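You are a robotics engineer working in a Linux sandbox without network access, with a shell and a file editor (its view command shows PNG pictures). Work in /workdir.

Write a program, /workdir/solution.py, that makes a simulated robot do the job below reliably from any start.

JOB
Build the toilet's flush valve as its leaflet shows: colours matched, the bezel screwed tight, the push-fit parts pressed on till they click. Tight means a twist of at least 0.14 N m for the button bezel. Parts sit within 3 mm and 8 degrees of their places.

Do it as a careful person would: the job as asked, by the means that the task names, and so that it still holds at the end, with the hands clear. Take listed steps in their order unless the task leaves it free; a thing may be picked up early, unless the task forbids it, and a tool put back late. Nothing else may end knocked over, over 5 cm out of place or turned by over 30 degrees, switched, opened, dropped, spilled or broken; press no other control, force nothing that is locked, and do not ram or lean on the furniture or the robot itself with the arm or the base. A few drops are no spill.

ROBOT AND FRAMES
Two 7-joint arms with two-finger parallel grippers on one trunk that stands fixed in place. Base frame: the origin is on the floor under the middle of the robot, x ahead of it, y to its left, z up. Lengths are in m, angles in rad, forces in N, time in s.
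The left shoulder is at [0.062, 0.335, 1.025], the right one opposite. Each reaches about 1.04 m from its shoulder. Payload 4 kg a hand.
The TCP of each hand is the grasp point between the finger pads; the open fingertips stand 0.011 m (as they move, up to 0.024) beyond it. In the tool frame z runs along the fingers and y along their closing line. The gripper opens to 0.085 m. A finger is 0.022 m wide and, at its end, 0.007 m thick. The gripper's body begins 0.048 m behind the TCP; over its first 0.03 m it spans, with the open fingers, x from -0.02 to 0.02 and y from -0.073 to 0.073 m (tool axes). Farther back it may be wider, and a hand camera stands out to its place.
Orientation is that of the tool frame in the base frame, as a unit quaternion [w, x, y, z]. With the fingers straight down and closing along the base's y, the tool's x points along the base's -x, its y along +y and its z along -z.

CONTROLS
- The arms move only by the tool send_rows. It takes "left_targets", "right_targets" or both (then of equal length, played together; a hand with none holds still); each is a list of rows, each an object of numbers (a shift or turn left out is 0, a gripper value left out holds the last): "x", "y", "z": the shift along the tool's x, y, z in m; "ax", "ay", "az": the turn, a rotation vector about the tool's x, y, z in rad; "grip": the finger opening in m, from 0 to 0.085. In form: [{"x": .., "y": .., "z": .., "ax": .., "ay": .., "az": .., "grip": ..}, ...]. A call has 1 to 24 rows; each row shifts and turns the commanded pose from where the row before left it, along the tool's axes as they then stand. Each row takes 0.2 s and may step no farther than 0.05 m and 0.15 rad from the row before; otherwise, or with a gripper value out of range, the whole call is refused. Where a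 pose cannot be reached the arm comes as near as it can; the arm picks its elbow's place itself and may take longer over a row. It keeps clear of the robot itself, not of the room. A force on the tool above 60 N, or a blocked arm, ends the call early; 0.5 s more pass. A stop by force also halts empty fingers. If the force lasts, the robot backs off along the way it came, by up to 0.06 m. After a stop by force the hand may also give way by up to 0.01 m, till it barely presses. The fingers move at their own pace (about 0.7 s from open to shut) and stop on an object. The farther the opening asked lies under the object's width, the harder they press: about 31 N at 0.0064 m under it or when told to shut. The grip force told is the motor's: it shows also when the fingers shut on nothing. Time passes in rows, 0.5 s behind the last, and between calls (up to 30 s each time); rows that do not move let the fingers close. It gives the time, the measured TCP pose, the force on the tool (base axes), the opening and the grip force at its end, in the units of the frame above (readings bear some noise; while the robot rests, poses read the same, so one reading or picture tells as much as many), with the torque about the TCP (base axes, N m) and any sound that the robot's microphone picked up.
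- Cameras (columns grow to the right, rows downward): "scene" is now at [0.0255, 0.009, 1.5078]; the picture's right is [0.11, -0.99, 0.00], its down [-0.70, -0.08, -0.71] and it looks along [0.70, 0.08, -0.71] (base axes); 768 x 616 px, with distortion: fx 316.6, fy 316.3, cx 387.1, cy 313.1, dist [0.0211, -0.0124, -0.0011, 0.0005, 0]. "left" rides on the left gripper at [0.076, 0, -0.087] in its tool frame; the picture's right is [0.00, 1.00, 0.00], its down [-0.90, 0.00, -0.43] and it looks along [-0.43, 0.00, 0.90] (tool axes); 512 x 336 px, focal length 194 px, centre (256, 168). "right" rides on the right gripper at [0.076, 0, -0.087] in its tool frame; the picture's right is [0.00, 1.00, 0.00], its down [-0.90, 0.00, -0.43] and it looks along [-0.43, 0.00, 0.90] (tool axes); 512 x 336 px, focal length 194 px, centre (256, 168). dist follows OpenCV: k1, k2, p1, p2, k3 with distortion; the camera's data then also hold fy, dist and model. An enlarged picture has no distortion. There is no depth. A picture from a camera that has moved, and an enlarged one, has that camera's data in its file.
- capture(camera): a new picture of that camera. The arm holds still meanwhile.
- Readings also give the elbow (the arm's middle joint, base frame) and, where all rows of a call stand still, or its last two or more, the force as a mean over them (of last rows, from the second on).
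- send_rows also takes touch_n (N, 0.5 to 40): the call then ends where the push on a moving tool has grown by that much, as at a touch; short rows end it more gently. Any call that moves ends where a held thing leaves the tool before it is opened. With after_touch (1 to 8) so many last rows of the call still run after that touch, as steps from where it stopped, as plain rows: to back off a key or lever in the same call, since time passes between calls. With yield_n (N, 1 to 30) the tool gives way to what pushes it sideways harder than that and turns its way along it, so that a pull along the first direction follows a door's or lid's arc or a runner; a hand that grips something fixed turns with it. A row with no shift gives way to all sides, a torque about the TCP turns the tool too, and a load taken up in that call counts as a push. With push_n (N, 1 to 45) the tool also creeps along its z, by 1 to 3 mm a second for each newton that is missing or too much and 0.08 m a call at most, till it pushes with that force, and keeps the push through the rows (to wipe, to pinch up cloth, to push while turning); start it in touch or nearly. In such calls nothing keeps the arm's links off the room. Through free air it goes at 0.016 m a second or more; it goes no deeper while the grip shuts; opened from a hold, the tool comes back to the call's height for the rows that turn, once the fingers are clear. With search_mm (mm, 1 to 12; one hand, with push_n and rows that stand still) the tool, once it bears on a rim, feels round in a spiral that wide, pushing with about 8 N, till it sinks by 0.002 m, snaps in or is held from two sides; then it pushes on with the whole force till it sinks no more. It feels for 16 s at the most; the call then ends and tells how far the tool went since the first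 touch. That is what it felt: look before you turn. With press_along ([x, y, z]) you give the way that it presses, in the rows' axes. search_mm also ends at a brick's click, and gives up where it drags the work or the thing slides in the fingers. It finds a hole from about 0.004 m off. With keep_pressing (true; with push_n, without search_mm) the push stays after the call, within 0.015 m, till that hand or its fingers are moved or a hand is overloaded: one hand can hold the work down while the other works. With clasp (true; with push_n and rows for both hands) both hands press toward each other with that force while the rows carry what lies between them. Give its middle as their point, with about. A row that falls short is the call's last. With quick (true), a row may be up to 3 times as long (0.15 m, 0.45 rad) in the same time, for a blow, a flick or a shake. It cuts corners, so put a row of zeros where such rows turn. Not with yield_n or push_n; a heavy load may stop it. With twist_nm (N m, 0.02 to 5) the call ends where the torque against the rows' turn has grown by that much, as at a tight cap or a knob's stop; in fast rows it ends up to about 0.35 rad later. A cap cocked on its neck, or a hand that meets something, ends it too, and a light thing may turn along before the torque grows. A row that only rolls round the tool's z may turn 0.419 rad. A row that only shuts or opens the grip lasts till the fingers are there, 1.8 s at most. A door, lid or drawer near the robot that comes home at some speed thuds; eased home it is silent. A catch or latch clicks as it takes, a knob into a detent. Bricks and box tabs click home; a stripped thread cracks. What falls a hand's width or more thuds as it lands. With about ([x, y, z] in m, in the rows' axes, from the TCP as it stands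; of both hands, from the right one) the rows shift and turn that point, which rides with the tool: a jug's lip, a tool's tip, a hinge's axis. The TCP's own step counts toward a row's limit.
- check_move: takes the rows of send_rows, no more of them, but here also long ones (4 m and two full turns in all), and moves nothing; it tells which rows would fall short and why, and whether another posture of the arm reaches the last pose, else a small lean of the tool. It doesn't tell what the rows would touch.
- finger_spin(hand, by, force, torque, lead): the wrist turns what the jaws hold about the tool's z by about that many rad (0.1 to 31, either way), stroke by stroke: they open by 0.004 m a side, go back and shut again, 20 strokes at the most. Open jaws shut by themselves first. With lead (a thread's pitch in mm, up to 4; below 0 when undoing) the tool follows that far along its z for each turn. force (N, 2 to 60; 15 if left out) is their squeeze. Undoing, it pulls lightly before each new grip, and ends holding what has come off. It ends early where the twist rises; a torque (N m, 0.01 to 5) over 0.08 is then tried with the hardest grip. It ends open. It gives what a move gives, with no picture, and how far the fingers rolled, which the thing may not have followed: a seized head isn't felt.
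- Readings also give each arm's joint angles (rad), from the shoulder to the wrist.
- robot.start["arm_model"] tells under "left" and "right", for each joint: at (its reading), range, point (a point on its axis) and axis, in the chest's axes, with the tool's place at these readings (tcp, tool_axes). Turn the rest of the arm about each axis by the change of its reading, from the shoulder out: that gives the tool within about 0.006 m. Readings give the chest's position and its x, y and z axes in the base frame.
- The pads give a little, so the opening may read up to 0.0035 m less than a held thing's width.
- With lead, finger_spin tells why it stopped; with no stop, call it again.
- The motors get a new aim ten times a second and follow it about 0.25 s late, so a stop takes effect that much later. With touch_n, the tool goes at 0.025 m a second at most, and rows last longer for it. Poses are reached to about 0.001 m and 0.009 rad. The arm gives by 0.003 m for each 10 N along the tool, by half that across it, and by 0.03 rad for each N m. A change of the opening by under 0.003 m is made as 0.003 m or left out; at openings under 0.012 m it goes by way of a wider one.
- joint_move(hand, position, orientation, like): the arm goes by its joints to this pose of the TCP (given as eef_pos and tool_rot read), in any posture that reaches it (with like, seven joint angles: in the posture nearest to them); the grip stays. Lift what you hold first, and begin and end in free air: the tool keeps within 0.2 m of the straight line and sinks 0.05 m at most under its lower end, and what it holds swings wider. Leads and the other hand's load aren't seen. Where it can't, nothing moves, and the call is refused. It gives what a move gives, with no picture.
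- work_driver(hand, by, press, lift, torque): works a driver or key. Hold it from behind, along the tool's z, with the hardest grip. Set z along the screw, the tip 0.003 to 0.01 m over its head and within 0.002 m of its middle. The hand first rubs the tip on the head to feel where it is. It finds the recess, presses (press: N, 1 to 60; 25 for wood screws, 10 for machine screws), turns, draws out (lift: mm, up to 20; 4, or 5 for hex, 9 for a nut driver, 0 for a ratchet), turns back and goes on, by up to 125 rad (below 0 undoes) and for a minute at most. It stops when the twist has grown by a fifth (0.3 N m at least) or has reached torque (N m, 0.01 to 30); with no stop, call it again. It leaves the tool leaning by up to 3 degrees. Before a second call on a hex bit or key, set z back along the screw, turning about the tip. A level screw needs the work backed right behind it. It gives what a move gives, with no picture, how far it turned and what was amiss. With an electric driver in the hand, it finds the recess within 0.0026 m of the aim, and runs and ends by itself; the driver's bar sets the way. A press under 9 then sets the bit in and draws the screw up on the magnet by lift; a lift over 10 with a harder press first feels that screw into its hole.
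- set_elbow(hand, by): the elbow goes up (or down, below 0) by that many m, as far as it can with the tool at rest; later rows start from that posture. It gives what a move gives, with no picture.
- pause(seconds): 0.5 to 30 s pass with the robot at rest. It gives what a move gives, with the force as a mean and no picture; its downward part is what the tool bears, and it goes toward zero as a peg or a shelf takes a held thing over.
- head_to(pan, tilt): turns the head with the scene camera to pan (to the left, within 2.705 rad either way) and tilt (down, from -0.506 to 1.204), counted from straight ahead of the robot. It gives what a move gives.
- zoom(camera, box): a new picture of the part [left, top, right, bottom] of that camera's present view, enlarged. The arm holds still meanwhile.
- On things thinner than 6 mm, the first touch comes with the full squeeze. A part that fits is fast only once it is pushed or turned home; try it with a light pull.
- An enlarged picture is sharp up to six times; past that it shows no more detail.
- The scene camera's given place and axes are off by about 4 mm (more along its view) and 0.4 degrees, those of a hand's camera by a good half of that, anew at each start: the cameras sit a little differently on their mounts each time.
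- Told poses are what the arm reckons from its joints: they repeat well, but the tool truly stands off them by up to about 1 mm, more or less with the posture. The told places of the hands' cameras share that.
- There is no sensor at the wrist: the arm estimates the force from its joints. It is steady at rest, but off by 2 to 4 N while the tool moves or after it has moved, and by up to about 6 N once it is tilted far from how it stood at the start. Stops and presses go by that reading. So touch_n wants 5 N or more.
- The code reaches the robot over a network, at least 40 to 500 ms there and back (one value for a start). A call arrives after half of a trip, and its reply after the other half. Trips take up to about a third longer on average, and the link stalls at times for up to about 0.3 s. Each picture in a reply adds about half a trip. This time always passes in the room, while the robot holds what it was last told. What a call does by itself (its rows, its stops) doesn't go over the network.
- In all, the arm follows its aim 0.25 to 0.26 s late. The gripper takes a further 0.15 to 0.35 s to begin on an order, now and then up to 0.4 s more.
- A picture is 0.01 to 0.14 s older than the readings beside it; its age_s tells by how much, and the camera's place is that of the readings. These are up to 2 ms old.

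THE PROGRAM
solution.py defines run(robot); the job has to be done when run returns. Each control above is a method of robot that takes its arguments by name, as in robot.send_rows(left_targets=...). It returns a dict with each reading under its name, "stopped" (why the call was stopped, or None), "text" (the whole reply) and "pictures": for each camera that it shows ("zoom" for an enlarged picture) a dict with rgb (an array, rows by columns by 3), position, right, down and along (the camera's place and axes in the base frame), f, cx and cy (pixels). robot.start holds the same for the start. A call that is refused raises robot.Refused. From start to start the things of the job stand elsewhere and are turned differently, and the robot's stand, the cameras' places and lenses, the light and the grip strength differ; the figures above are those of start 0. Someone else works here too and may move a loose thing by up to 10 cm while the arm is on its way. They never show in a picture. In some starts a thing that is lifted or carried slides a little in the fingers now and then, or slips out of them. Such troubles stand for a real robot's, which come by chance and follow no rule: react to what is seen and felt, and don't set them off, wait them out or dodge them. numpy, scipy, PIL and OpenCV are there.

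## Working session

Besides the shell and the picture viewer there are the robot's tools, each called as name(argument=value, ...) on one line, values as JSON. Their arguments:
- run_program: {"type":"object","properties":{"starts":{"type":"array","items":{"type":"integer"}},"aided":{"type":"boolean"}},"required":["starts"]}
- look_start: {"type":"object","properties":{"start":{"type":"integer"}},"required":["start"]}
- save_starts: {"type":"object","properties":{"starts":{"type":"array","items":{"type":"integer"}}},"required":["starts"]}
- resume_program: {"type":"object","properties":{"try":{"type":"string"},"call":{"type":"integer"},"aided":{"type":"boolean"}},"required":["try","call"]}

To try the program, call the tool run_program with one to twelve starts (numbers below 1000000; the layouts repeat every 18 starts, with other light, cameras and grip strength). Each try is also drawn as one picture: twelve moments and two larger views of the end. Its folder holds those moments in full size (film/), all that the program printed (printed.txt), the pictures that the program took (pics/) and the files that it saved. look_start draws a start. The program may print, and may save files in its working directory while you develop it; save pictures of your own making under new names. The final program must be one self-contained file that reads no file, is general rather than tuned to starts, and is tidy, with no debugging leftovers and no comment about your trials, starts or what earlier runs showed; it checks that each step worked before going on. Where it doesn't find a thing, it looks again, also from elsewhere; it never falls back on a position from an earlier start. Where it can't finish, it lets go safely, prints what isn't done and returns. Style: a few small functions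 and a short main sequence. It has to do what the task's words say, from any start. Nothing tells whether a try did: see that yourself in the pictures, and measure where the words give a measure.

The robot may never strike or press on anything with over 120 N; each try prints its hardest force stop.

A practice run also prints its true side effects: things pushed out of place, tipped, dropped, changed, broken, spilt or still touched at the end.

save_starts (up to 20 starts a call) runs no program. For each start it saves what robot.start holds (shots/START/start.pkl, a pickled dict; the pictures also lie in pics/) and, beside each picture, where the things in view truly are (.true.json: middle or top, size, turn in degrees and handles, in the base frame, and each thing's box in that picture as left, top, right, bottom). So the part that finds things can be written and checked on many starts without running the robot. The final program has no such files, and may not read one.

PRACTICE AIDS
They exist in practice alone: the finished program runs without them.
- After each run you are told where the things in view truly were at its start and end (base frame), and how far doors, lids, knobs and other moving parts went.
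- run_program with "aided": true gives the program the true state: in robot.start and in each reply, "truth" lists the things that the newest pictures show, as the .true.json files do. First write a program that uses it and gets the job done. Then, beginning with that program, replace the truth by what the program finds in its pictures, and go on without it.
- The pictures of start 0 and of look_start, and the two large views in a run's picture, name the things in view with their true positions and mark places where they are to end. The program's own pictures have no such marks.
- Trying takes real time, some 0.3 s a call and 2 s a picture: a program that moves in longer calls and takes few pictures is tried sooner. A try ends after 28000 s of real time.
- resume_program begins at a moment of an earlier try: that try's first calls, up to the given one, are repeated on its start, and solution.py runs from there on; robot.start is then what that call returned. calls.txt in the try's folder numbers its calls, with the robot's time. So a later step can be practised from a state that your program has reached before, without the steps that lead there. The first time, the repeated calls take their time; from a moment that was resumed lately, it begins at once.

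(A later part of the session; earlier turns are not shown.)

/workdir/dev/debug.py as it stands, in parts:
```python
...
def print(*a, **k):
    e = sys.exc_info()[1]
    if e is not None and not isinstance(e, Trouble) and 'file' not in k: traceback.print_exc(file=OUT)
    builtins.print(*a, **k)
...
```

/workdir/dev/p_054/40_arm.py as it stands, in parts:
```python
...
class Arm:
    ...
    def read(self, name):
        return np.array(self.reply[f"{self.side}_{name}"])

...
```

```bash
cd /workdir; cat dev/p/00_head.py dev/p/40_arm.py dev/p/60_bench.py
```

```text
"""Builds the toilet's flush valve on its jig, in the order of the leaflet.

Every part is a turned shape. It is found by matching its edges in the hand cameras' pictures,
taken with a grip that is planned clear of its surroundings, lined up on the jig by eye, pressed
home by force and then looked at again. Lengths are in m, except in the shape tables (mm).
"""
import itertools
import re
from contextlib import suppress
from dataclasses import dataclass
from functools import cache, cached_property, lru_cache, partial
from operator import itemgetter

import cv2
import numpy as np
from scipy.spatial.transform import Rotation

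MM = 0.001
MM_AND_DEGREES = np.repeat([MM, np.pi / 180], 3)
UP = np.array([0.0, 0.0, 1.0])
PLAY = 6 * MM  # how much wider than a part the fingers open
first = itemgetter(0)


class Trouble(Exception):
    """A step did not go as it should."""


# ------------------------------------------------------------------------------------ geometry

def frame(place=(0, 0, 0), axes=np.eye(3)):
    """A pose, or many."""
    pose = np.zeros((*np.broadcast_shapes(np.shape(place)[:-1], np.shape(axes)[:-2]), 4, 4))
    pose[..., :3, :3], pose[..., :3, 3], pose[..., 3, 3] = axes, place, 1
    return pose


def turn(vector):
    return Rotation.from_rotvec(vector).as_matrix()


def carry(pose, points):
    return np.asarray(points) @ pose[:3, :3].T + pose[:3, 3]


def local(pose, points):
    return (np.asarray(points) - pose[:3, 3]) @ pose[:3, :3]


def shifted(pose, by):
    return frame(pose[..., :3, 3] + by, pose[..., :3, :3])


def raised(pose, by):
    return shifted(pose, np.multiply.outer(by, UP))


def distance(pose, other):
    return np.linalg.norm((pose - other)[..., :3, 3], axis=-1)


def unit(vectors):
    return vectors / (np.linalg.norm(vectors, axis=-1, keepdims=True) + 1e-12)


def wrap(angle):
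    return (angle + np.pi) % (2 * np.pi) - np.pi


def heading(vector):
    return np.arctan2(vector[..., 1], vector[..., 0])


def tilt(pose):
    return np.arccos(np.clip(pose[2, 2], -1, 1))


def aim(yaw, lean, roll=0.0):
    """Tool axes: fingers down, camera side toward yaw, then leant so that the camera side rises."""
    return turn([0, 0, yaw]) @ turn([roll, 0, 0]) @ turn([0, -lean, 0]) @ np.diag([1.0, -1, -1])


def aim_angles(axes):
    yaw, roll, pitch = Rotation.from_matrix(axes @ np.diag([1.0, -1, -1])).as_euler("ZXY")
    return np.array([yaw, -pitch, roll])


# ------------------------------------------------------------------------------------- the arm

class Link:
    """Calls the robot and listens: clicks counts the parts heard to go home, less those heard to come off."""

    def __init__(self, robot):
        self.robot, self.clicks = robot, 0

    def __call__(self, control, **arguments):
        try:
            reply = getattr(self.robot, control)(**arguments)
        except self.robot.Refused as refusal:
            raise Trouble(f"the robot refused a call: {refusal}") from refusal
        for sound in re.findall("snap|click|pop", " ".join(re.findall("heard:.*", reply["text"]))):
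            self.clicks += -1 if sound == "pop" else 1
        return reply


class Arm:
    """One arm with its gripper and camera."""
    UPPER, LOWER, WRIST = 0.4208, 0.3143, 0.3095
    POSTURE = [-0.25, -0.4, 0.2, 1.88, -0.15, 1.2, 0.48]  # at rest, with the elbow up

    def __init__(self, link, side):
        self.link, self.side, self.sign = link, side, 1 if side == "left" else -1
        self.shoulder = np.array([0.062, 0.335 * self.sign, 1.025])
        self.reply, self.mount = link("pause", seconds=0.5), np.eye(4)
        self.load, self.width = None, 0.0  # the held part in the tool's frame, and its width
        whole = View(link("capture", camera=side)["pictures"][side], self.mount, None)
        self.camera, self.lens, self.size = np.linalg.inv(self.pose) @ whole.told, whole.lens, whole.size
        self.rest = self.with_eye_at([0.36, 0.42 * self.sign, 1.28], aim(0, 0.5))

    def read(self, name):
        return np.array(self.reply[f"{self.side}_{name}"])

    @property
    def pose(self):
        return frame(self.read("eef_pos"), Rotation.from_quat(np.roll(self.read("tool_rot"), -1)).as_matrix())

    @property
    def opening(self):
        return float(np.clip(self.read("width"), 0, 0.085))

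    @property
    def at_rest(self):
        return distance(self.pose, self.rest) < 0.02

    @property
    def held(self):
        return self.load.at(self.pose @ self.load.pose)

    def cloud(self):
        """Points on the hand and its load, in the tool's frame."""
        load = [self.load.cloud(3 * MM)] if self.load else []
        return np.concatenate([hand_cloud(self.opening, self.opening), *load], dtype=np.float32)

    def wrist(self, poses):
        return poses[..., :3, 3] - self.WRIST * poses[..., :3, 2] - self.shoulder

    def strain(self, poses):
        """How near each pose is to the arm's limits: 0 in comfort, over 1 out of reach."""
        shape, poses = poses.shape[:-2], poses.reshape(-1, 4, 4)
        wrist = self.wrist(poses)
        far = np.linalg.norm(wrist, axis=-1)
        fold = np.clip((far ** 2 + self.LOWER ** 2 - self.UPPER ** 2) / (2 * far * self.LOWER), -1, 1)
        slope = np.arccos(wrist[:, 2] / far) + np.arccos(fold)
        tool = turn(np.outer(slope, [0, -1, 0])) @ turn(np.outer(-heading(wrist), UP)) @ poses[:, :3, :3]
        swing, bend, roll = heading(tool[:, :, 2]), np.arccos(tool[:, 2, 2].clip(-1, 1)), heading(tool[:, 2] * [1, -1, 0])
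        twist = wrap(heading(poses[:, :3, 1] @ turn(-UP * np.pi / 2)) - heading(wrist))
        return np.max([(far - 0.64) / 0.06, (0.38 - far) / 0.06, (bend - 1.7) / 0.25, (0.6 - bend) / 0.3,
                       (abs(swing) - 1.2) / 0.8, (np.maximum(abs(roll), abs(twist)) - 2.1) / 0.7, 0 * far], 0).reshape(shape)

    def in_reach(self, pose, about=None):
        """The pose, slanted outward or inward about a point (else the TCP) as far as it takes to reach it."""
        about, slants = pose[:3, 3] if about is None else about, np.arange(-12, 25) / 20
        axes = turn(np.outer(slants, unit(np.cross(about - self.shoulder, UP))))
        poses = frame(about - axes @ about, axes) @ pose
        return poses[np.argmin(abs(slants) + 3 * np.maximum(self.strain(poses), 0.7))]

    def way(self, goals, step):
        """Poses in short steps from the present one through the goals, the wrist unwinding on the way."""
        poses = [self.pose, *goals]
        stops = np.array([[*pose[:3, 3], *aim_angles(pose[:3, :3])] for pose in poses])
        unwound = heading(self.wrist(np.array(poses)))
        unwound[0] -= self.sign * self.read("joint angles")[6]
        stops[:, 3] = unwound + wrap(stops[:, 3] - unwound)
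        way = [stops[0]]
        for here, there in zip(stops, stops[1:]):
            count = max(np.linalg.norm((there - here)[:3]) / step, np.abs(there - here)[3:].sum() / 0.14)
            way.extend(np.linspace(here, there, int(count) + 2)[1:])
        return np.array([frame(stop[:3], aim(*stop[3:])) for stop in way])

    def send(self, rows, **options):
        """Plays rows, as far as the arm can reach. Tells whether nothing stopped it."""
        for start in range(0, len(rows), 24):
            self.reply = self.link("send_rows", **{f"{self.side}_targets": rows[start:start + 24]}, **options)
            if self.reply["stopped"] or "out of reach" in self.reply["text"]:
                break
        return not self.reply["stopped"]

    def follow(self, poses, **options):
        steps = np.linalg.inv(poses[:-1]) @ poses[1:]
        steps = np.hstack([steps[:, :3, 3], Rotation.from_matrix(steps[:, :3, :3]).as_rotvec()])
        return self.send([dict(zip(("x", "y", "z", "ax", "ay", "az"), step)) for step in steps.tolist()], **options)

    def move(self, *goals, step=0.04, **options):
        return self.follow(self.way(goals, step), **options)

    def go(self, *goals, step=0.04):
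        arrived = self.move(*goals, step=min(step, 0.025) if self.load else step)
        self.check_grip()
        if not arrived or distance(self.pose, goals[-1]) > 12 * MM:
            raise Trouble(f"the {self.side} arm did not get there: {self.reply['stopped'] or 'out of reach'}")

    def lower(self, goal, force=6.0):
        """Sinks gently to the goal or to a touch; gives how far over the goal it ends."""
        self.move(raised(goal, min(12 * MM, self.pose[2, 3] - goal[2, 3])), goal, step=3 * MM, touch_n=force)
        return self.pose[2, 3] - goal[2, 3]

    def press(self, force, depth):
        """Pushes straight down, giving way sideways, till a click, that force or that depth. Then eases off."""
        start = aimed = self.pose
        calm, clicks = self.read("ft_force") * [1, 1, 0], self.link.clicks
        for _ in range(16):
            push = self.read("ft_force") - calm
            if self.link.clicks > clicks or push[2] > force - 2 or self.pose[2, 3] < start[2, 3] - depth:
                break
            before, aimed = aimed, shifted(aimed, (push * [0.3, 0.3, 0] - 3 * UP) * MM)
            if not self.follow(np.array([before, aimed])):
                return
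        self.follow(np.linspace(aimed, frame(self.pose[:3, 3], start[:3, :3]), 4))

    def unwind(self):
        """At rest: brings the elbow back up, since it drifts sideways as the arm works."""
        if np.abs(self.read("joint angles") - self.POSTURE).max() > 0.25:
            with suppress(Trouble):
                self.reply = self.link("joint_move", hand=self.side, position=self.read("eef_pos").tolist(),
                                       orientation=self.read("tool_rot").tolist(), like=self.POSTURE)

    def grip(self, opening):
        self.send([{"grip": float(np.clip(opening, 0, 0.085))}])

    def close_on(self, part, width):
        self.grip(width - 8 * MM)
        self.load, self.width = part.at(np.linalg.inv(self.pose) @ part.pose), width
        self.check_grip()

    def check_grip(self):
        if self.load and not -4.5 * MM < self.opening - self.width < 3 * MM:
            self.load = None
            raise Trouble("the fingers do not hold it")

    def let_go(self):
        self.grip(self.width + PLAY)
        self.load = None

    def with_eye_at(self, eye, axes):
        return frame(eye - axes @ self.camera[:3, 3], axes)

    def spin(self, pose):
        """How far the hand is turned from facing outward, at that pose."""
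        return wrap(aim_angles(pose[:3, :3])[0] - heading(pose[:3, 3] - self.shoulder))

    def vantage(self, target, far, spin, slant):
        """A comfortable pose that shows target; the hand is spun, and slants outward about as much as asked."""
        out = heading(target - self.shoulder)
        axes = aim(out, slant) @ turn(-UP * spin)
        return self.in_reach(self.with_eye_at(target - far * axes @ [-0.17, 0, 0.985], axes), target)

    def zoom(self, middle, height):
        self.reply = self.link("pause", seconds=0.5)
        half = self.size / 2 * np.clip(height / self.size[1], 1 / 6, 1)
        middle = np.clip(middle, half, self.size - half)
        picture = self.link("zoom", camera=self.side, box=[*map(float, middle - half), *map(float, middle + half)])
        return View(picture["pictures"]["zoom"], self.mount, Thing(hand_blocks(self.opening), self.pose))

    def look(self, points, margin=10 * MM):
        """An enlarged picture of these points."""
        points = local(self.pose @ self.camera, points) @ self.lens.T
        depths = np.maximum(points[:, 2:], 0.05)
        pixels, margin = points[:, :2] / depths, margin * self.lens[0, 0] / depths
        low, high = np.clip([(pixels - margin).min(0), (pixels + margin).max(0)], 0, self.size)
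        return self.zoom((low + high) / 2, max((high - low) / self.size) * self.size[1])

    def see_load(self, view):
        """Measures how the load sits between the pads: it may have slid or swung."""
        axis, across = self.held.pose[:3, 2], self.pose[:3, 1]
        about = frame(self.pose[:3, 3], np.transpose([unit(np.cross(across, axis)), across, axis]))
        about = shifted(about, self.pose[:3, 2] * (fingertip(self.opening) - 9 * MM))
        slides = [(0, z) for z in (0, 3, 6, -3, -6, -9, -12)] + [(x, z) for x in (-7, -3, 3, 7) for z in (0, -4)]
        guesses = [self.held.moved(np.array([x, 0, z, 0, 0, 0]) * MM, about) for x, z in slides]
        pads = Thing(hand_blocks(self.opening - 2 * MM)[0:14:7], self.pose)
        likely, held = best_fit(guesses, view, [2, 2, 1.5, 1, 12, 8 * (len(self.load.shapes) > 2)], [pads], about, 0.7)
        if likely < 0.15:
            raise Trouble("it does not show between the fingers")
        self.load = held.at(np.linalg.inv(self.pose) @ held.pose)

    def overview(self):
        """A wide picture of what lies beyond the fingers."""
        return self.zoom(self.size * [0.5, 0], 0.59 * self.size[1])


# ----------------------------------------------------------------------------------- the bench

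class Bench:
    """The arms and all that stands on the counter, as last seen."""

    def __init__(self, robot):
        self.link = Link(robot)
        self.arms = [Arm(self.link, side) for side in ("left", "right")]
        self.todo, self.built, self.loose, self.trays, self.missed = list(STEPS), {}, {}, [], []
        self.rows = itertools.cycle([(0.42, 0.45), (0.56, 0.3), (0.67, 0.35)])
        self.floor, self.unknown, self.mishaps = None, None, 0

    def whim(self, *shape):
        """Small extra costs that make each try after a mishap differ from the one before."""
        return np.random.default_rng(self.mishaps).random(shape) * min(self.mishaps / 2, 2)

    def things(self, *without):
        return [thing for thing in (*self.built.values(), *self.loose.values())
                if not any(thing is other for other in without)]

    def terrain(self, *without):
        return Terrain(self.floor, self.unknown, self.trays + self.things(*without))

    def seat(self, step):
        """The step's part at its place."""
        onto, jig = self.built[step.onto].pose, self.built["jig"].pose
        axes = jig[:3, :3] @ turn(UP * HEAD_LEAD * (step.part == "head"))
        return Thing(SHAPES[step.part], frame(carry(onto, np.array(step.seat) * MM), axes))

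    def head_offset(self):
        """How far anticlockwise the head stands on the jig."""
        return wrap(heading(self.built["head"].pose[:3, 0]) - heading(self.built["jig"].pose[:3, 0]))

    def valve(self):
        """The jig and all that is built on it, as one thing."""
        jig, *parts = self.built.values()
        shapes = [shape.placed(np.linalg.inv(jig.pose) @ part.pose) for part in parts for shape in part.shapes]
        return Thing(JIG + shapes, jig.pose)

    def fittings(self):
        """Points on what stands out of the jig's plate."""
        cloud = self.valve().cloud(8 * MM)
        return cloud[cloud[:, 2] > self.floor + 22 * MM]

    def see_jig(self, view, screens):
        """Measures where the jig has got to."""
        likely, valve = best_fit([self.valve()], view, [10, 10, 0, 0, 0, 5], [*screens, *self.loose.values()])
        if likely < 0.25:
            raise Trouble("the jig is not where it was seen")
        self.move_jig(valve.pose)

    def move_jig(self, pose):
        """Takes note of the jig's new pose; what is built on it goes along."""
        change = pose @ np.linalg.inv(self.built["jig"].pose)
        self.built = {name: thing.at(change @ thing.pose) for name, thing in self.built.items()}

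    def note(self, name, seen):
        """Takes note of a built thing as it was seen: a shift is the whole jig's, a turn is its own."""
        self.move_jig(shifted(self.built["jig"].pose, (seen.pose - self.built[name].pose)[:3, 3]))
        self.built[name] = seen

    def sweep(self):
        """Wide pictures of the whole counter. The hands stay high and end at rest. No sweep is like the last."""
        views = []
        for arm in self.arms:
            arm.grip(0.085)
            for y, (x, lean) in zip(np.arange(0.03, 0.52, 0.06), self.rows):
                arm.go(arm.with_eye_at([x, y * arm.sign, 1.27], aim(0, lean)))
                views.append(arm.overview())
            arm.go(arm.rest)
            arm.unwind()
            next(self.rows)
        return views

    def get_acquainted(self):
        """Finds the jig, calibrates both hand cameras on it and takes stock."""
        for arm in self.arms:
            arm.move(arm.in_reach(raised(arm.pose, max(1.17 - arm.pose[2, 3], 0))))
        for arm in self.arms[::-1]:
            arm.go(arm.rest)
            arm.unwind()
        views, fits = self.sweep(), []
        survey = Survey(views)
        jig = self.built["jig"] = survey.find_standing(JIG, survey.counter(), range(0, 360, 3), 6)
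        self.floor = jig.pose[2, 3]
        for arm in self.arms:
            own = [view for view in views if view.mount is arm.mount and view.holds(jig.cloud()).mean() > 0.7]
            for stance in (0.35, -1.3, 0.55), (0.25, -0.8, 0.1), (0.25, 0.8, 0.1), (0.35, 1.3, 0.55), (0.35, 0, 0.9):
                arm.go(arm.vantage(jig.middle, *stance))
                own.append(arm.look(self.fittings()))
            arm.go(arm.rest)
            arm.unwind()
            fits.append(calibrate(jig, own).pose)
        self.built["jig"] = jig.at(frame(np.mean(fits, 0)[:3, 3], turn(UP * heading(np.mean(fits, 0)[:3, 0]))))
        self.floor = self.built["jig"].pose[2, 3]
        self.take_stock(views)

    def find_jig_again(self, views):
        """Finds the jig, with all that is built on it, wherever it stands now."""
        self.move_jig(Survey(views).find_standing(self.valve().shapes, self.floor, range(0, 360, 3), 0).pose)

    def take_stock(self, views):
        """Finds the trays, the loose parts and foreign things. Every other time, it skips what misled it twice."""
        survey, self.loose = Survey(views, self.built.values()), {}
        twice = itertools.combinations(self.missed, 2) if self.mishaps % 2 == 0 else ()
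        mirages = [one for one, other in twice if np.linalg.norm(one.middle - other.middle) < 10 * MM]
        self.trays = [survey.find_standing(shapes, self.floor, range(-90, 90, 3), 0) for shapes in TRAYS]
        wanted = [step for step in self.todo if step.name not in self.built]
        for step in sorted(wanted, key=lambda step: -len(Thing(SHAPES[step.part], frame()).cloud())):
            likely, part = survey.find_part(step.part, self.floor, self.things() + mirages)
            if likely > 0.25:
                self.loose[step] = survey.right_way_round(step.part, part)
        known, standing = self.trays + self.things(), [*self.trays, self.built["jig"]]
        foreign = Survey(views, known).foreign(standing, self.floor)
        foreign = foreign[foreign[:, 0] > min(tray.cloud()[:, 0].min() for tray in self.trays)]
        self.unknown = Terrain.unknown(np.concatenate([thing.cloud() for thing in known]), foreign)
        bare = Terrain(self.floor, self.unknown, standing)
        self.loose = {step: bare.settled(part) for step, part in self.loose.items()}

    def plan(self, step):
        """The best way to carry a step's part to its seat, or first to a spot from where that is easier."""
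        if step not in self.loose:
            raise Trouble("it is nowhere to be seen")
        name, part, terrain = step.part, self.loose[step], self.terrain(self.loose[step])
        seat = raised(self.seat(step).pose, step.slides * MM)
        putting = efforts(self.arms, grasps(name), seat, terrain, (step.mouth - step.slides + 30) * MM)
        putting += [[poor_view(self.arms[0], name, grasp)] for grasp in grasps(name)]
        taking = efforts(self.arms, grasps(name), part.pose, terrain, 0.06) + self.whim(2, 1, len(SPINS))
        direct = best_plan(self.arms, name, taking, putting)
        plans = [(direct.cost, direct)]
        for stopover in self.stopovers(name, part, terrain) if direct.cost > 10 else ():
            there = efforts(self.arms, grasps(name), stopover, terrain, 0.06)
            plan, onward = best_plan(self.arms, name, taking, there, stopover), best_plan(self.arms, name, there, putting)
            if onward.cost < direct.cost - 4:
                plans.append((plan.cost + onward.cost / 2 + 2, plan))
        cost, plan = min(plans, key=first)
        if not np.isfinite(cost):
            raise Trouble("it is out of reach")
        return plan

    def stopovers(self, name, part, terrain):
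        """Poses in which a part may be set down in a tray: standing if it has a foot, lying if it does not stand."""
        yaws = [turn(UP * yaw) for yaw in np.radians(np.arange(0, 360, 45))]
        standing = yaws if name == "head" else [] if "rod" in name else yaws[:1]
        lying = [] if standing and tilt(part.pose) < 0.5 else [yaw @ turn([0, np.pi / 2, 0]) for yaw in yaws]
        spots = itertools.chain(*map(terrain.roomy_spots, self.trays))
        return [shifted(resting(SHAPES[name], axes, 0).pose, spot) for spot in spots for axes in standing + lying]

    def park(self, arm):
        if not arm.at_rest:
            self.cross(arm, arm.rest)
            arm.unwind()

    def travel(self, arm, goal):
        """Goes to a pose, the other hand being at rest."""
        self.park(next(other for other in self.arms if other is not arm))
        self.cross(arm, goal)

    def cross(self, arm, goal):
        """Goes to a pose by the lowest way that leads well over everything and stays within reach."""
        terrain, cloud, routes = self.terrain(), arm.cloud(), []
        for height in min(arm.pose[2, 3], goal[2, 3]) + np.arange(0, 0.36, 0.02):
            tops = [raised(pose, height - pose[2, 3]) for pose in (arm.pose, goal) if pose[2, 3] < height - MM]
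            stops = [*map(arm.in_reach, arm.way([*tops, goal], 0.075)[1:-1]), goal]
            way = arm.way(stops, 0.01)
            spare = np.minimum(0.4 * np.minimum(distance(way, arm.pose), distance(way, goal)), 0.02)
            routes.append((terrain.crowding(raised(way, -spare), cloud).sum() + 8 * height
                           + 20 * max(arm.strain(way).max(), 0.9), stops))
        arm.go(*min(routes, key=first)[1])
```

```bash
cd /workdir; grep -l "^spin" runs/*/log.txt; for f in $(grep -l "^spin" runs/*/log.txt); do grep -v "pic" $f | cut -c1-420 | tail -40; done
```

```text
runs/046_start9/log.txt
    [463] t704 lower<_run {'touch_n': 6.0} z166.8 w69.1 f[ 0.7 -1.9  0.7] tq0.25 
0.1 2 [('outlet', 73.0), ('e cage', 70.0), ('e head', 67.0), (' bezel', 68.0)] [0.31 0.19 0.29]
   released [0.27 0.19 0.18] [('outlet', 73.0), ('e cage', 70.0), ('e head', 67.0), (' bezel', 68.0)]
0.14 2 [('outlet', 73.0), ('e cage', 69.0), ('e head', 60.0), (' bezel', 61.0)] [ 0.09 -0.11  0.15]
   released [0.17 0.04 0.09] [('outlet', 73.0), ('e cage', 69.0), ('e head', 60.0), (' bezel', 61.0)]
0.14 4 [('outlet', 72.0), ('e cage', 64.0), ('e head', 46.0), (' bezel', 47.0)] [-0.01 -0.01  0.53]
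   released [-0.05  0.09  0.27] [('outlet', 72.0), ('e cage', 64.0), ('e head', 46.0), (' bezel', 47.0)]
0.14 4 [('outlet', 69.0), ('e cage', 57.0), ('e head', 30.0), (' bezel', 31.0)] [-0.14  0.06  0.3 ]
   released [0.03 0.18 0.09] [('outlet', 69.0), ('e cage', 57.0), ('e head', 30.0), (' bezel', 31.0)]
    [495] t736 _run<run {'quick': True} z166.7 w58.1 f[ 2.8 -2.9  2. ] tq0.40 
0.4 1 [('outlet', 67.0), ('e cage', 52.0), ('e head', 20.0), (' bezel', 21.0)] [ 0.23 -0.27  0.4 ]
   released [ 0.32 -0.15  0.07] [('outlet', 67.0), ('e cage', 52.0), ('e head', 19.0), (' bezel', 21.0)]
    [502] t742 _run<run {'quick': True} z165.3 w57.2 f[0.1 4.3 2.3] tq0.25 
0.4 2 [('outlet', 58.0), ('e cage', 41.0), ('e head', 1.0), (' bezel', 2.0)] [0.1  0.15 0.25]
   released [-0.03  0.19  0.16] [('outlet', 58.0), ('e cage', 41.0), ('e head', 1.0), (' bezel', 2.0)]
spin 0.14 fingers rolled: 0.0 | strokes: 2 | stopped: the twist at the wrist rose to the torque asked for [('outlet', 58.0), ('e cage', 40.0), ('e head', 0.0), (' bezel', 1.0)]
spin 0.2 fingers rolled: 0.017 | strokes: 2 | stopped: the twist at the wrist rose to the torque asked for [('outlet', 58.0), ('e cage', 40.0), ('e head', -1.0), (' bezel', 0.0)]
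spin 0.3 fingers rolled: 0.035 | strokes: 2 | stopped: the twist at the wrist rose to the torque asked for [('outlet', 58.0), ('e cage', 39.0), ('e head', -3.0), (' bezel', -2.0)]
spin 0.5 fingers rolled: 0.035 | strokes: 2 | stopped: the twist at the wrist rose to the torque asked for [('outlet', 57.0), ('e cage', 38.0), ('e head', -6.0), (' bezel', -5.0)]
```

```bash
cd /workdir; cat dev/p/*.py > /tmp/final.py; awk 'length>120 {print FILENAME": "FNR": "length}' dev/p/*.py; python -m pyflakes /tmp/final.py 2>&1 | head; python - <<'E'
import ast,re,collections
src=open('/tmp/final.py').read(); t=ast.parse(src)
names=[]
for n in ast.walk(t):
    if isinstance(n,(ast.FunctionDef,ast.ClassDef)): names.append(n.name)
for n in t.body:
    if isinstance(n,ast.Assign):
        for x in ast.walk(n.targets[0]):
            if isinstance(x,ast.Name): names.append(x.id)
    if isinstance(n,(ast.Import,ast.ImportFrom)): names+= [a.asname or a.name for a in n.names]
print([n for n in set(names) if len(re.findall(r'\b'+re.escape(n)+r'\b',src))<2])
print(sorted([(n.end_lineno-n.lineno+1,n.name) for n in ast.walk(t) if isinstance(n,ast.FunctionDef)])[-10:])
E
```

```text
dev/p/20_views.py: 128: 124
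dev/p/20_views.py: 171: 125
dev/p/40_arm.py: 70: 122
dev/p/40_arm.py: 73: 125
dev/p/60_bench.py: 135: 122
dev/p/70_steps.py: 154: 125
python3.13: No module named pyflakes
['__call__']
[(17, 'slide_on'), (17, 'take_stock'), (19, 'edges'), (19, 'stroke'), (20, 'grasps'), (20, 'plan'), (22, 'get_acquainted'), (22, 'match'), (27, 'line_up'), (30, 'screw')]
```

```bash
cd /workdir; cat dev/p/20_views.py dev/p/25_survey.py dev/p/27_find.py
```

```text
# ------------------------------------------------------------------------------------ pictures

HUES = {"red": (2, 14, 0.5), "orange": (24, 10, 0.7), "tan": (34, 9, 0.35), "yellow": (45, 10, 0.65),
        "green": (118, 40, 0.27), "blue": (225, 20, 0.35)}


def ramp(value, low, high):
    return np.clip((value - low) / (high - low), 0, 1)


def disc(radius):
    return cv2.getStructuringElement(cv2.MORPH_ELLIPSE, (int(2 * radius + 1),) * 2)


def grain(slopes):
    """Each pixel's edge as a complex number: twice its normal's angle, of length 1 on a clear edge."""
    strength = cv2.dilate(np.sum(np.abs(slopes) ** 2, -1), np.ones((3, 3)))
    return (np.sum(slopes ** 2, -1) / (strength + 0.015 ** 2)).astype(np.complex64)[..., None].view(np.float32)


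def grain_weights(directions):
    """Factors that make the grain of edges along these directions real and positive."""
    return -np.exp(-2j * heading(directions)).astype(np.complex64)


class View:
    """A hand camera's picture. Its mount is the camera's offset from its told place."""

    def __init__(self, picture, mount, hand):
        axes = Rotation.from_matrix(np.transpose([picture[k] for k in ("right", "down", "along")]))
        self.told, self.mount, self.hand = frame(picture["position"], axes.as_matrix()), mount, hand
        self.lens = np.array([[picture["f"], 0, picture["cx"] - 0.5], [0, picture["f"], picture["cy"] - 0.5],
                              [0, 0, 1]])
        rgb = cv2.GaussianBlur(picture["rgb"].astype(np.float32) / 255, (0, 0), 0.7)
        self.image, self.size = np.sqrt(rgb + 0.01), np.array(rgb.shape[1::-1])

    @property
    def pose(self):
        return self.told @ self.mount

    @property
    def eye(self):
        return self.pose[:3, 3]

    def pixels(self, points):
        points = local(self.pose, points) @ self.lens.T
        return (points[..., :2] / np.maximum(points[..., 2:], 1e-3)).astype(np.float32)

    def holds(self, points, margin=3):
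        pixels = self.pixels(points)
        return ((pixels > margin) & (pixels < self.size - margin)).all(-1)

    def sample(self, image, points):
        return cv2.remap(image, self.pixels(points), None, cv2.INTER_LINEAR, borderMode=cv2.BORDER_REPLICATE)

    def slopes(self):
        return [cv2.Sobel(self.image, cv2.CV_32F, *way, scale=0.125) for way in ((1, 0), (0, 1))]

    @cached_property
    def grain(self):
        across, down = self.slopes()
        return grain(across + 1j * down)

    def level_grain(self):
        """The grain as it lies on a level plane, in the base's axes."""
        across, down = self.slopes()
        u, v = np.meshgrid(*((np.arange(n) - c) / self.lens[0, 0] for n, c in zip(self.size, self.lens[:2, 2])))
        right, below, ahead = self.pose[0, :3] + 1j * self.pose[1, :3]
        return grain(across * (right - u * ahead)[..., None] + down * (below - v * ahead)[..., None])

    def clear(self, screens):
        """1 where neither the hand nor one of the screens is in the picture."""
        mask = np.ones(self.size[::-1], np.float32)
        for thing in (self.hand, *screens):
            for points in thing.outlines(4 * MM):
                if local(self.pose, points)[:, 2].min() > 0.01:
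                    cv2.fillConvexPoly(mask, cv2.convexHull(self.pixels(points).astype(int)), 0)
        return mask

    def colour(self, name, points=None):
        """How much each pixel, or each of these points, looks like that colour, from 0 to 1."""
        shades = self.image if points is None else self.sample(self.image, points[None])
        hue, saturation, value = cv2.split(cv2.cvtColor(shades ** 2, cv2.COLOR_RGB2HSV))
        if name == "black":
            return ramp(value, 0.6, 0.35) * ramp(saturation * value, 0.16, 0.08)
        if name in ("white", "grey"):
            return ramp(saturation, 0.45, 0.3) * ramp(value, *((0.15, 0.4) if name == "white" else (0.05, 0.15)))
        middle, width, least = HUES[name]
        off = np.abs((hue - middle + 180) % 360 - 180)
        return ramp(off, width * 1.3, width * 0.7) * ramp(saturation, least - 0.1, least + 0.05)

    def ways(self, points, along):
        return grain_weights(self.pixels(points + MM * along) - self.pixels(points))

    def support(self, thing, moves, about, blur, screens):
        """How well the picture's edges agree with the thing's, for each of many small moves of it."""
        points, along = thing.edges(self.eye, (self.hand, *screens))
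        keep = np.flatnonzero(self.holds(points))
        if not len(keep):
            return np.zeros(len(moves))
        points, along = (each[keep[::len(keep) // 250 + 1]] for each in (points, along))
        blur = max(blur * self.lens[0, 0] / local(self.pose, points)[:, 2].mean(), 0.3)
        moved = carry(about, local(about, points) @ turn(-moves[:, 3:]) + moves[:, None, :3])
        found = self.sample(cv2.GaussianBlur(self.grain, (0, 0), blur), moved).view(np.complex64)[..., 0]
        return (found @ self.ways(points, along)).real

    def match(self, thing, reach, screens=()):
        """For each visible edge point: the way across the edge, how far off the picture has it, how clearly."""
        points, along = thing.edges(self.eye, (self.hand, *screens))
        across = np.cross(along, unit(points - self.eye))
        keep = self.holds(points) & (np.linalg.norm(across, axis=1) > 0.15)
        points, across = points[keep], unit(across[keep])
        if not len(points):
            return points, across, np.zeros(0), np.zeros(0)
        pixel = local(self.pose, points)[:, 2] / self.lens[0, 0]
        along = np.cross(across, unit(points - self.eye))
        width = max(reach / pixel.mean(), 1.2)
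        steps = np.arange(-np.ceil(2 * width) - 3, np.ceil(2 * width) + 4) / 2
        lines = points[:, None] + steps[:, None] * (across * pixel[:, None])[:, None]
        shades = sum(self.sample(self.image, lines + (k * along * pixel[:, None])[:, None]) for k in (-2, 0, 2)) / 3
        slope = np.linalg.norm(shades[:, 2:] - shades[:, :-2], axis=2)
        left, peak, right = slope[:, :-2], slope[:, 1:-1], slope[:, 2:]
        offsets = steps[2:-2] + np.clip((right - left) / (4 * (2 * peak - left - right) + 1e-9), -0.25, 0.25)
        clear = ((peak >= left) & (peak >= right)) * peak ** 2 / (peak ** 2 + 0.02 ** 2)
        found = self.sample(self.grain, lines[:, 2:-2]).view(np.complex64)[..., 0]
        clear *= np.exp(-(offsets / width) ** 2) * ramp(np.cos(np.angle(found * self.ways(points, along)[:, None])), 0, 0.9)
        best = np.arange(len(points)), clear.argmax(1)
        return points, across, offsets[best] * pixel, clear[best]


def search(guess, views, spans, about, screens=()):
    """Tries shifts (mm) and turns (degrees) of a thing up to spans; gives the one that agrees best."""
    cloud, moved = local(about, guess.cloud(8 * MM)), np.zeros(6)
    scale = np.array([1, 1, 1, *(np.linalg.norm(np.cross(cloud, axis), axis=1).max() for axis in np.eye(3))])
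    spans = np.array(spans) * MM_AND_DEGREES * scale + 1e-9
    while spans.max() > 0.7 * MM:
        step = max(spans.max() / 12, 0.3 * MM)
        while np.prod(2 * (spans // step) + 1) > 2500:
            step *= 1.1
        moves = step * np.array(list(itertools.product(*(np.arange(-n, n + 1) for n in spans // step))))
        thing, pivot = guess.moved(moved, about), about @ frame(moved[:3])
        scores = sum(view.support(thing, moves / scale, pivot, step / 2, screens) for view in views)
        moved += moves[np.argmax(scores * (1 - 0.1 * np.sum((moves / spans) ** 2, 1)))] / scale
        spans = np.minimum(spans, min(2.2 * step, 0.6 * spans.max()))
    return moved


def locate(guess, views, spans, screens=(), about=None):
    """Searches a thing in the views, then fits it to its edges. Its apparent size is trusted to two percent."""
    about = frame(guess.middle) if about is None else about
    moved, slack = search(guess, views, spans, about, screens), np.array(spans) * MM_AND_DEGREES / 3 + 1e-6
    for reach in np.array([1, 0.7, 0.5, 0.4, 0.3]) * MM:
        thing = guess.moved(moved, about)
        points, across, offsets, clear = map(np.concatenate, zip(*(v.match(thing, reach, screens) for v in views)))
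        lever, way = local(about, points) - moved[:3], across @ about[:3, :3]
        size = 0.02 * np.sum((points - thing.middle) * across, 1)
        rows = np.column_stack([np.hstack([way, np.cross(lever, way)]) * slack, size])
        moved += slack * robust_step(rows, offsets, clear, reach, np.append(moved / slack, 0))[:6]
    return guess.moved(moved, about)


def calibrate(guess, views):
    """Fits a standing thing and, with it, the mount of the one camera that took the views."""
    slack = np.tile(MM_AND_DEGREES, 2) * [5, 5, 5, 0.05, 0.05, 3, 3, 3, 3, 0.35, 0.35, 0.35]
    moved, thing, about = np.zeros(12), guess, frame(guess.middle)
    for span, reach in (12, 2), (6, 1.3), (0, 1), (0, 0.7), (0, 0.5), (0, 0.4):
        found = []
        for view in views:
            seen, axes = thing.moved(search(thing, [view], [span, span, 0, 0, 0, span / 2], about), about), view.pose[:3, :3]
            points, across, offsets, clear = view.match(seen, reach * MM)
            offsets += np.sum(across * (points - carry(thing.pose, local(seen.pose, points))), 1)
            rows = np.hstack([across, np.cross(points - thing.middle, across),
                              -across @ axes, -np.cross(points - view.eye, across) @ axes])
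            found.append((rows * slack, offsets, clear))
        moved += slack * robust_step(*map(np.concatenate, zip(*found)), reach * MM, moved / slack)
        thing, views[0].mount[:] = guess.moved(moved[:6], about), frame(moved[6:9], turn(moved[9:]))
    return thing


def robust_step(rows, offsets, clear, reach, moved):
    """Least squares that discounts stray matches and holds each unknown near zero."""
    step = np.zeros(rows.shape[1])
    for _ in range(3):
        weights = clear / (reach ** 2 + (2 * (offsets - rows @ step)) ** 2)
        step = np.linalg.solve((rows.T * weights) @ rows + np.eye(len(step)), (rows.T * weights) @ offsets - moved)
    return step


def edge_likeness(thing, views, screens=()):
    """How well the views bear out a thing's edges of every direction, from 0 to 1."""
    clear, ways = [], []
    for view in views:
        points, across, _, found = view.match(thing, 0.4 * MM, screens)
        clear.extend(found)
        ways.extend(view.ways(points, across))
    weights = np.maximum(np.outer(np.exp(2j * np.pi * np.arange(6) / 6), ways).real, 0) ** 2
    shares = weights @ clear / (weights.sum(1) + 1)
    return (shares.mean() + shares.min()) / 2


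def likeness(thing, views, screens=()):
    """How well the views bear out a thing's edges and colours, from 0 to 1."""
    colours = {}
    for view in views:
        for name, points in thing.patches(view.eye, 4 * MM, (view.hand, *screens)).items():
            points = points[view.holds(points)]
            if len(points):
                colours.setdefault(name, []).extend(view.colour(name, points)[0])
    shares = [ramp(np.mean(each), -0.1, 0.5) for each in colours.values()]
    return edge_likeness(thing, views, screens) * min([1, *shares])


def best_fit(guesses, view, spans, screens=(), about=None, trust=0.85):
    """Fits a thing from each guess, trusting all but the first less. Gives the best edge likeness, and that fit."""
    fits = [locate(guess, [view], spans, screens, about) for guess in guesses]
    likely = np.array([edge_likeness(fit, [view], screens) for fit in fits])
    aside = np.linalg.norm([(fit.middle - guesses[0].middle)[:2] for fit in fits], axis=1)
    best = np.argmax(likely * np.where(np.arange(len(fits)), trust, 1) * (1 - 0.4 * ramp(aside, MM, 2.5 * MM)))
    return likely[best], fits[best]


# -------------------------------------------------------------------------------------- survey

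class Survey:
    """Views laid over each other on level planes, where an edge adds up only at its true height."""
    CELL, RISE, LOW, SHAPE = 1.5 * MM, 3 * MM, np.array([0.36, -0.66]), (350, 890)

    def __init__(self, views, screens=()):
        self.views, self.masks = views, [view.clear(screens) for view in views]

    @lru_cache(3)
    def layer(self, name):
        if name == "edges":
            return [cv2.GaussianBlur(view.level_grain(), (0, 0), 0.8) * 1.5 * mask[..., None]
                    for view, mask in zip(self.views, self.masks)]
        return [mask * view.colour(name) for view, mask in zip(self.views, self.masks)]

    def overlay(self, images, height):
        """The sum of one image for each view, on the plane at that height."""
        grid = np.array([[0, self.CELL, self.LOW[0]], [self.CELL, 0, self.LOW[1]], [0, 0, height], [0, 0, 1]])
        return sum(cv2.warpPerspective(image, view.lens @ np.linalg.inv(view.pose)[:3] @ grid, self.SHAPE[::-1],
                                       flags=cv2.INTER_LINEAR | cv2.WARP_INVERSE_MAP)
                   for view, image in zip(self.views, images)).ravel()

    @lru_cache(24)
    def cover(self, level):
        return np.float16(self.overlay(self.masks, level * self.RISE) + 1)

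    @lru_cache(120)
    def plane(self, name, level):
        """The mean of a layer on a level, in hundredths: a row of one or two channels for each cell."""
        total = self.overlay(self.layer(name), level * self.RISE).reshape(np.prod(self.SHAPE), -1)
        return np.int8(np.clip(100 * total / self.cover(level)[:, None], -127, 127))

    def counter(self):
        """Roughly the counter's height: a little under the plane on which the most edges add up."""
        levels = np.arange(0.7 // self.RISE, 0.96 // self.RISE, 2)
        sharpness = np.array([np.sum(np.hypot(*self.plane("edges", level).T / 100) ** 4) for level in levels])
        return np.average(levels, weights=(sharpness / sharpness.max()) ** 8) * self.RISE - 6 * MM

    def foreign(self, things, floor):
        """Spots on the counter that lack the colour which it has round these things."""
        around = np.concatenate([points[::9] for thing in things for points in thing.outlines(15 * MM)])
        around[:, 2], odd = floor, []
        for view, mask in zip(self.views, self.masks):
            tint, seen = unit(view.image), view.holds(around) & (view.sample(mask, around[None])[0] > 0.5)
            usual = np.median(view.sample(tint, around[None])[0, seen], 0) if seen.any() else tint
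            odd.append(mask * ramp(np.linalg.norm(tint - usual, axis=2), 0.06, 0.12))
        solid = np.uint8(self.overlay(odd, floor) > 0.65 * self.overlay(self.masks, floor) + 0.3)
        return self.places(np.flatnonzero(cv2.morphologyEx(solid.reshape(self.SHAPE), cv2.MORPH_OPEN, disc(2))))

    def gather(self, name, points, weights, cells):
        """The mean of a layer at these points, for the points moved to each of the cells."""
        pick = slice(None, None, len(points) // (60 if name == "edges" else 12) + 1)
        steps = np.rint(points[pick] / [self.CELL, self.CELL, self.RISE]).astype(int)
        return sum(np.float32(self.plane(name, level).take(cells + i * self.SHAPE[1] + j, 0, mode="wrap")).dot(weight)
                   for (i, j, level), weight in zip(steps, weights[pick])) / (100 * len(steps))

    def places(self, cells):
        i, j = np.divmod(cells, self.SHAPE[1])
        return np.stack([self.LOW[0] + i * self.CELL, self.LOW[1] + j * self.CELL, 0 * i], -1)

    def cells(self, taken):
        """The cells that no round shape of these things covers."""
        free = np.ones(self.SHAPE, np.uint8)
        for thing in taken:
            for shape, points in zip(thing.shapes, thing.outlines(0)):
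                if isinstance(shape, Turned):
                    outline = np.rint((points[:, 1::-1] - self.LOW[::-1]) / self.CELL).astype(int)
                    cv2.fillConvexPoly(free, cv2.convexHull(outline), 0)
        return np.flatnonzero(free)

    def sightings(self, thing, cells):
        """The two likeliest places, with scores, for a thing that is posed over the base's origin."""
        eye, scores = 9 * UP, np.ones(len(cells), np.float32)
        for name, points in sorted(thing.patches(eye, 4 * MM).items(), key=lambda item: len(item[1])):
            share = self.gather(name, points, np.ones((len(points), 1), np.float32), cells)
            cells, scores = cells[share > 0.2], (scores * np.minimum(share + 0.4, 1))[share > 0.2]
        points, along = thing.edges(eye)
        weights = grain_weights(along).conj()[:, None].view(np.float32)
        scores, places = scores * self.gather("edges", points, weights, cells), self.places(cells)
        for _ in range(2 if len(cells) else 0):
            best = scores.argmax()
            yield scores[best], thing.at(shifted(thing.pose, places[best]))
            scores[np.linalg.norm(places - places[best], axis=1) < 12 * MM] = -1

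    def best_views(self, thing, count=6):
        cloud = thing.cloud(8 * MM)
        views = [view for view in self.views if view.holds(cloud).mean() > 0.7]
        return sorted(views, key=lambda view: np.linalg.norm(view.eye - cloud.mean(0)))[:count]

    def find(self, guesses, spans, taken=()):
        """The best sighting of any of the guesses, fitted to the views, and its likeness."""
        cells, tried, found = self.cells(taken), [], [(0, None)]
        sightings = [sighting for guess in guesses for sighting in self.sightings(guess, cells)]
        for _, thing in sorted(sightings, key=lambda sighting: -sighting[0]):
            alike = [other for other in tried if np.linalg.norm(other.middle - thing.middle) < 15 * MM]
            if len(tried) < 7 and len(alike) < 3 and all(thing.apart(other) > 8 * MM for other in alike):
                views = self.best_views(thing)
                if len(views) > 1:
                    tried.append(thing)
                    thing = locate(thing, views, spans, taken)
                    found.append((likeness(thing, views, taken), thing))
        return max(found, key=first)

    def find_standing(self, shapes, floor, yaws, rise):
        guesses = [Thing(shapes, frame(UP * floor, turn(UP * yaw))) for yaw in np.radians(yaws)]
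        likely, thing = self.find(guesses, [4, 4, rise, 0, 0, 4])
        if likely < 0.05:
            raise Trouble("the jig and the trays are not all to be seen")
        return thing

    def find_part(self, name, floor, taken):
        """Looks for a part upright first, then on its side or upside down. Gives its likeness and the part."""
        headings, spin, best = np.arange(0, 360, 10), 10 * (name == "head"), (0, None)
        upright = [(way, 0, rise) for way in (headings if spin else [0]) for rise in (1, 4, 8, 13, 18, 30)]
        lying = [(way, 90, rise) for way in headings for rise in (2, 8, 15, 30)]
        inverted = [(0, 180, rise) for rise in (1, 4, 8, 15, 30)]
        askew = [(way, lean, 2) for way in headings for lean in (30, 60, 75, 105, 120)]
        for poses, turns, credit in (upright, [0, 0, spin], 1.15), (lying, [9, 9, 9], 1), \
                (inverted, [0, 0, 0], 0.9), (askew, [9, 9, 9], 0.9):
            guesses = [resting(SHAPES[name], turn(UP * np.radians(way)) @ turn([0, np.radians(lean), 0]),
                               floor + rise * MM) for way, lean, rise in poses]
            likely, part = self.find(guesses, [3, 3, 4, *turns], taken)
            best = max(best, (likely * credit, part), key=first)
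            if best[0] > 0.5:
                break
        return best

    def right_way_round(self, name, part):
        """Settles which end is the top, where the outline does not tell."""
        if name == "cage" and tilt(part.pose) > 1:
            views = self.best_views(part)
            return max(part, part.flipped(), key=lambda way: likeness(Thing(CAGE_WINDOWS, way.pose), views, [part]))
        return part.flipped() if name in EITHER_WAY_UP and part.pose[:3, 2] @ [-0.5, 0, 1] < 0 else part


def resting(shapes, axes, floor):
    thing = Thing(shapes, frame(axes=axes))
    return thing.at(shifted(thing.pose, UP * (floor - thing.cloud().min(0)[2]) - thing.middle * [1, 1, 0]))
```

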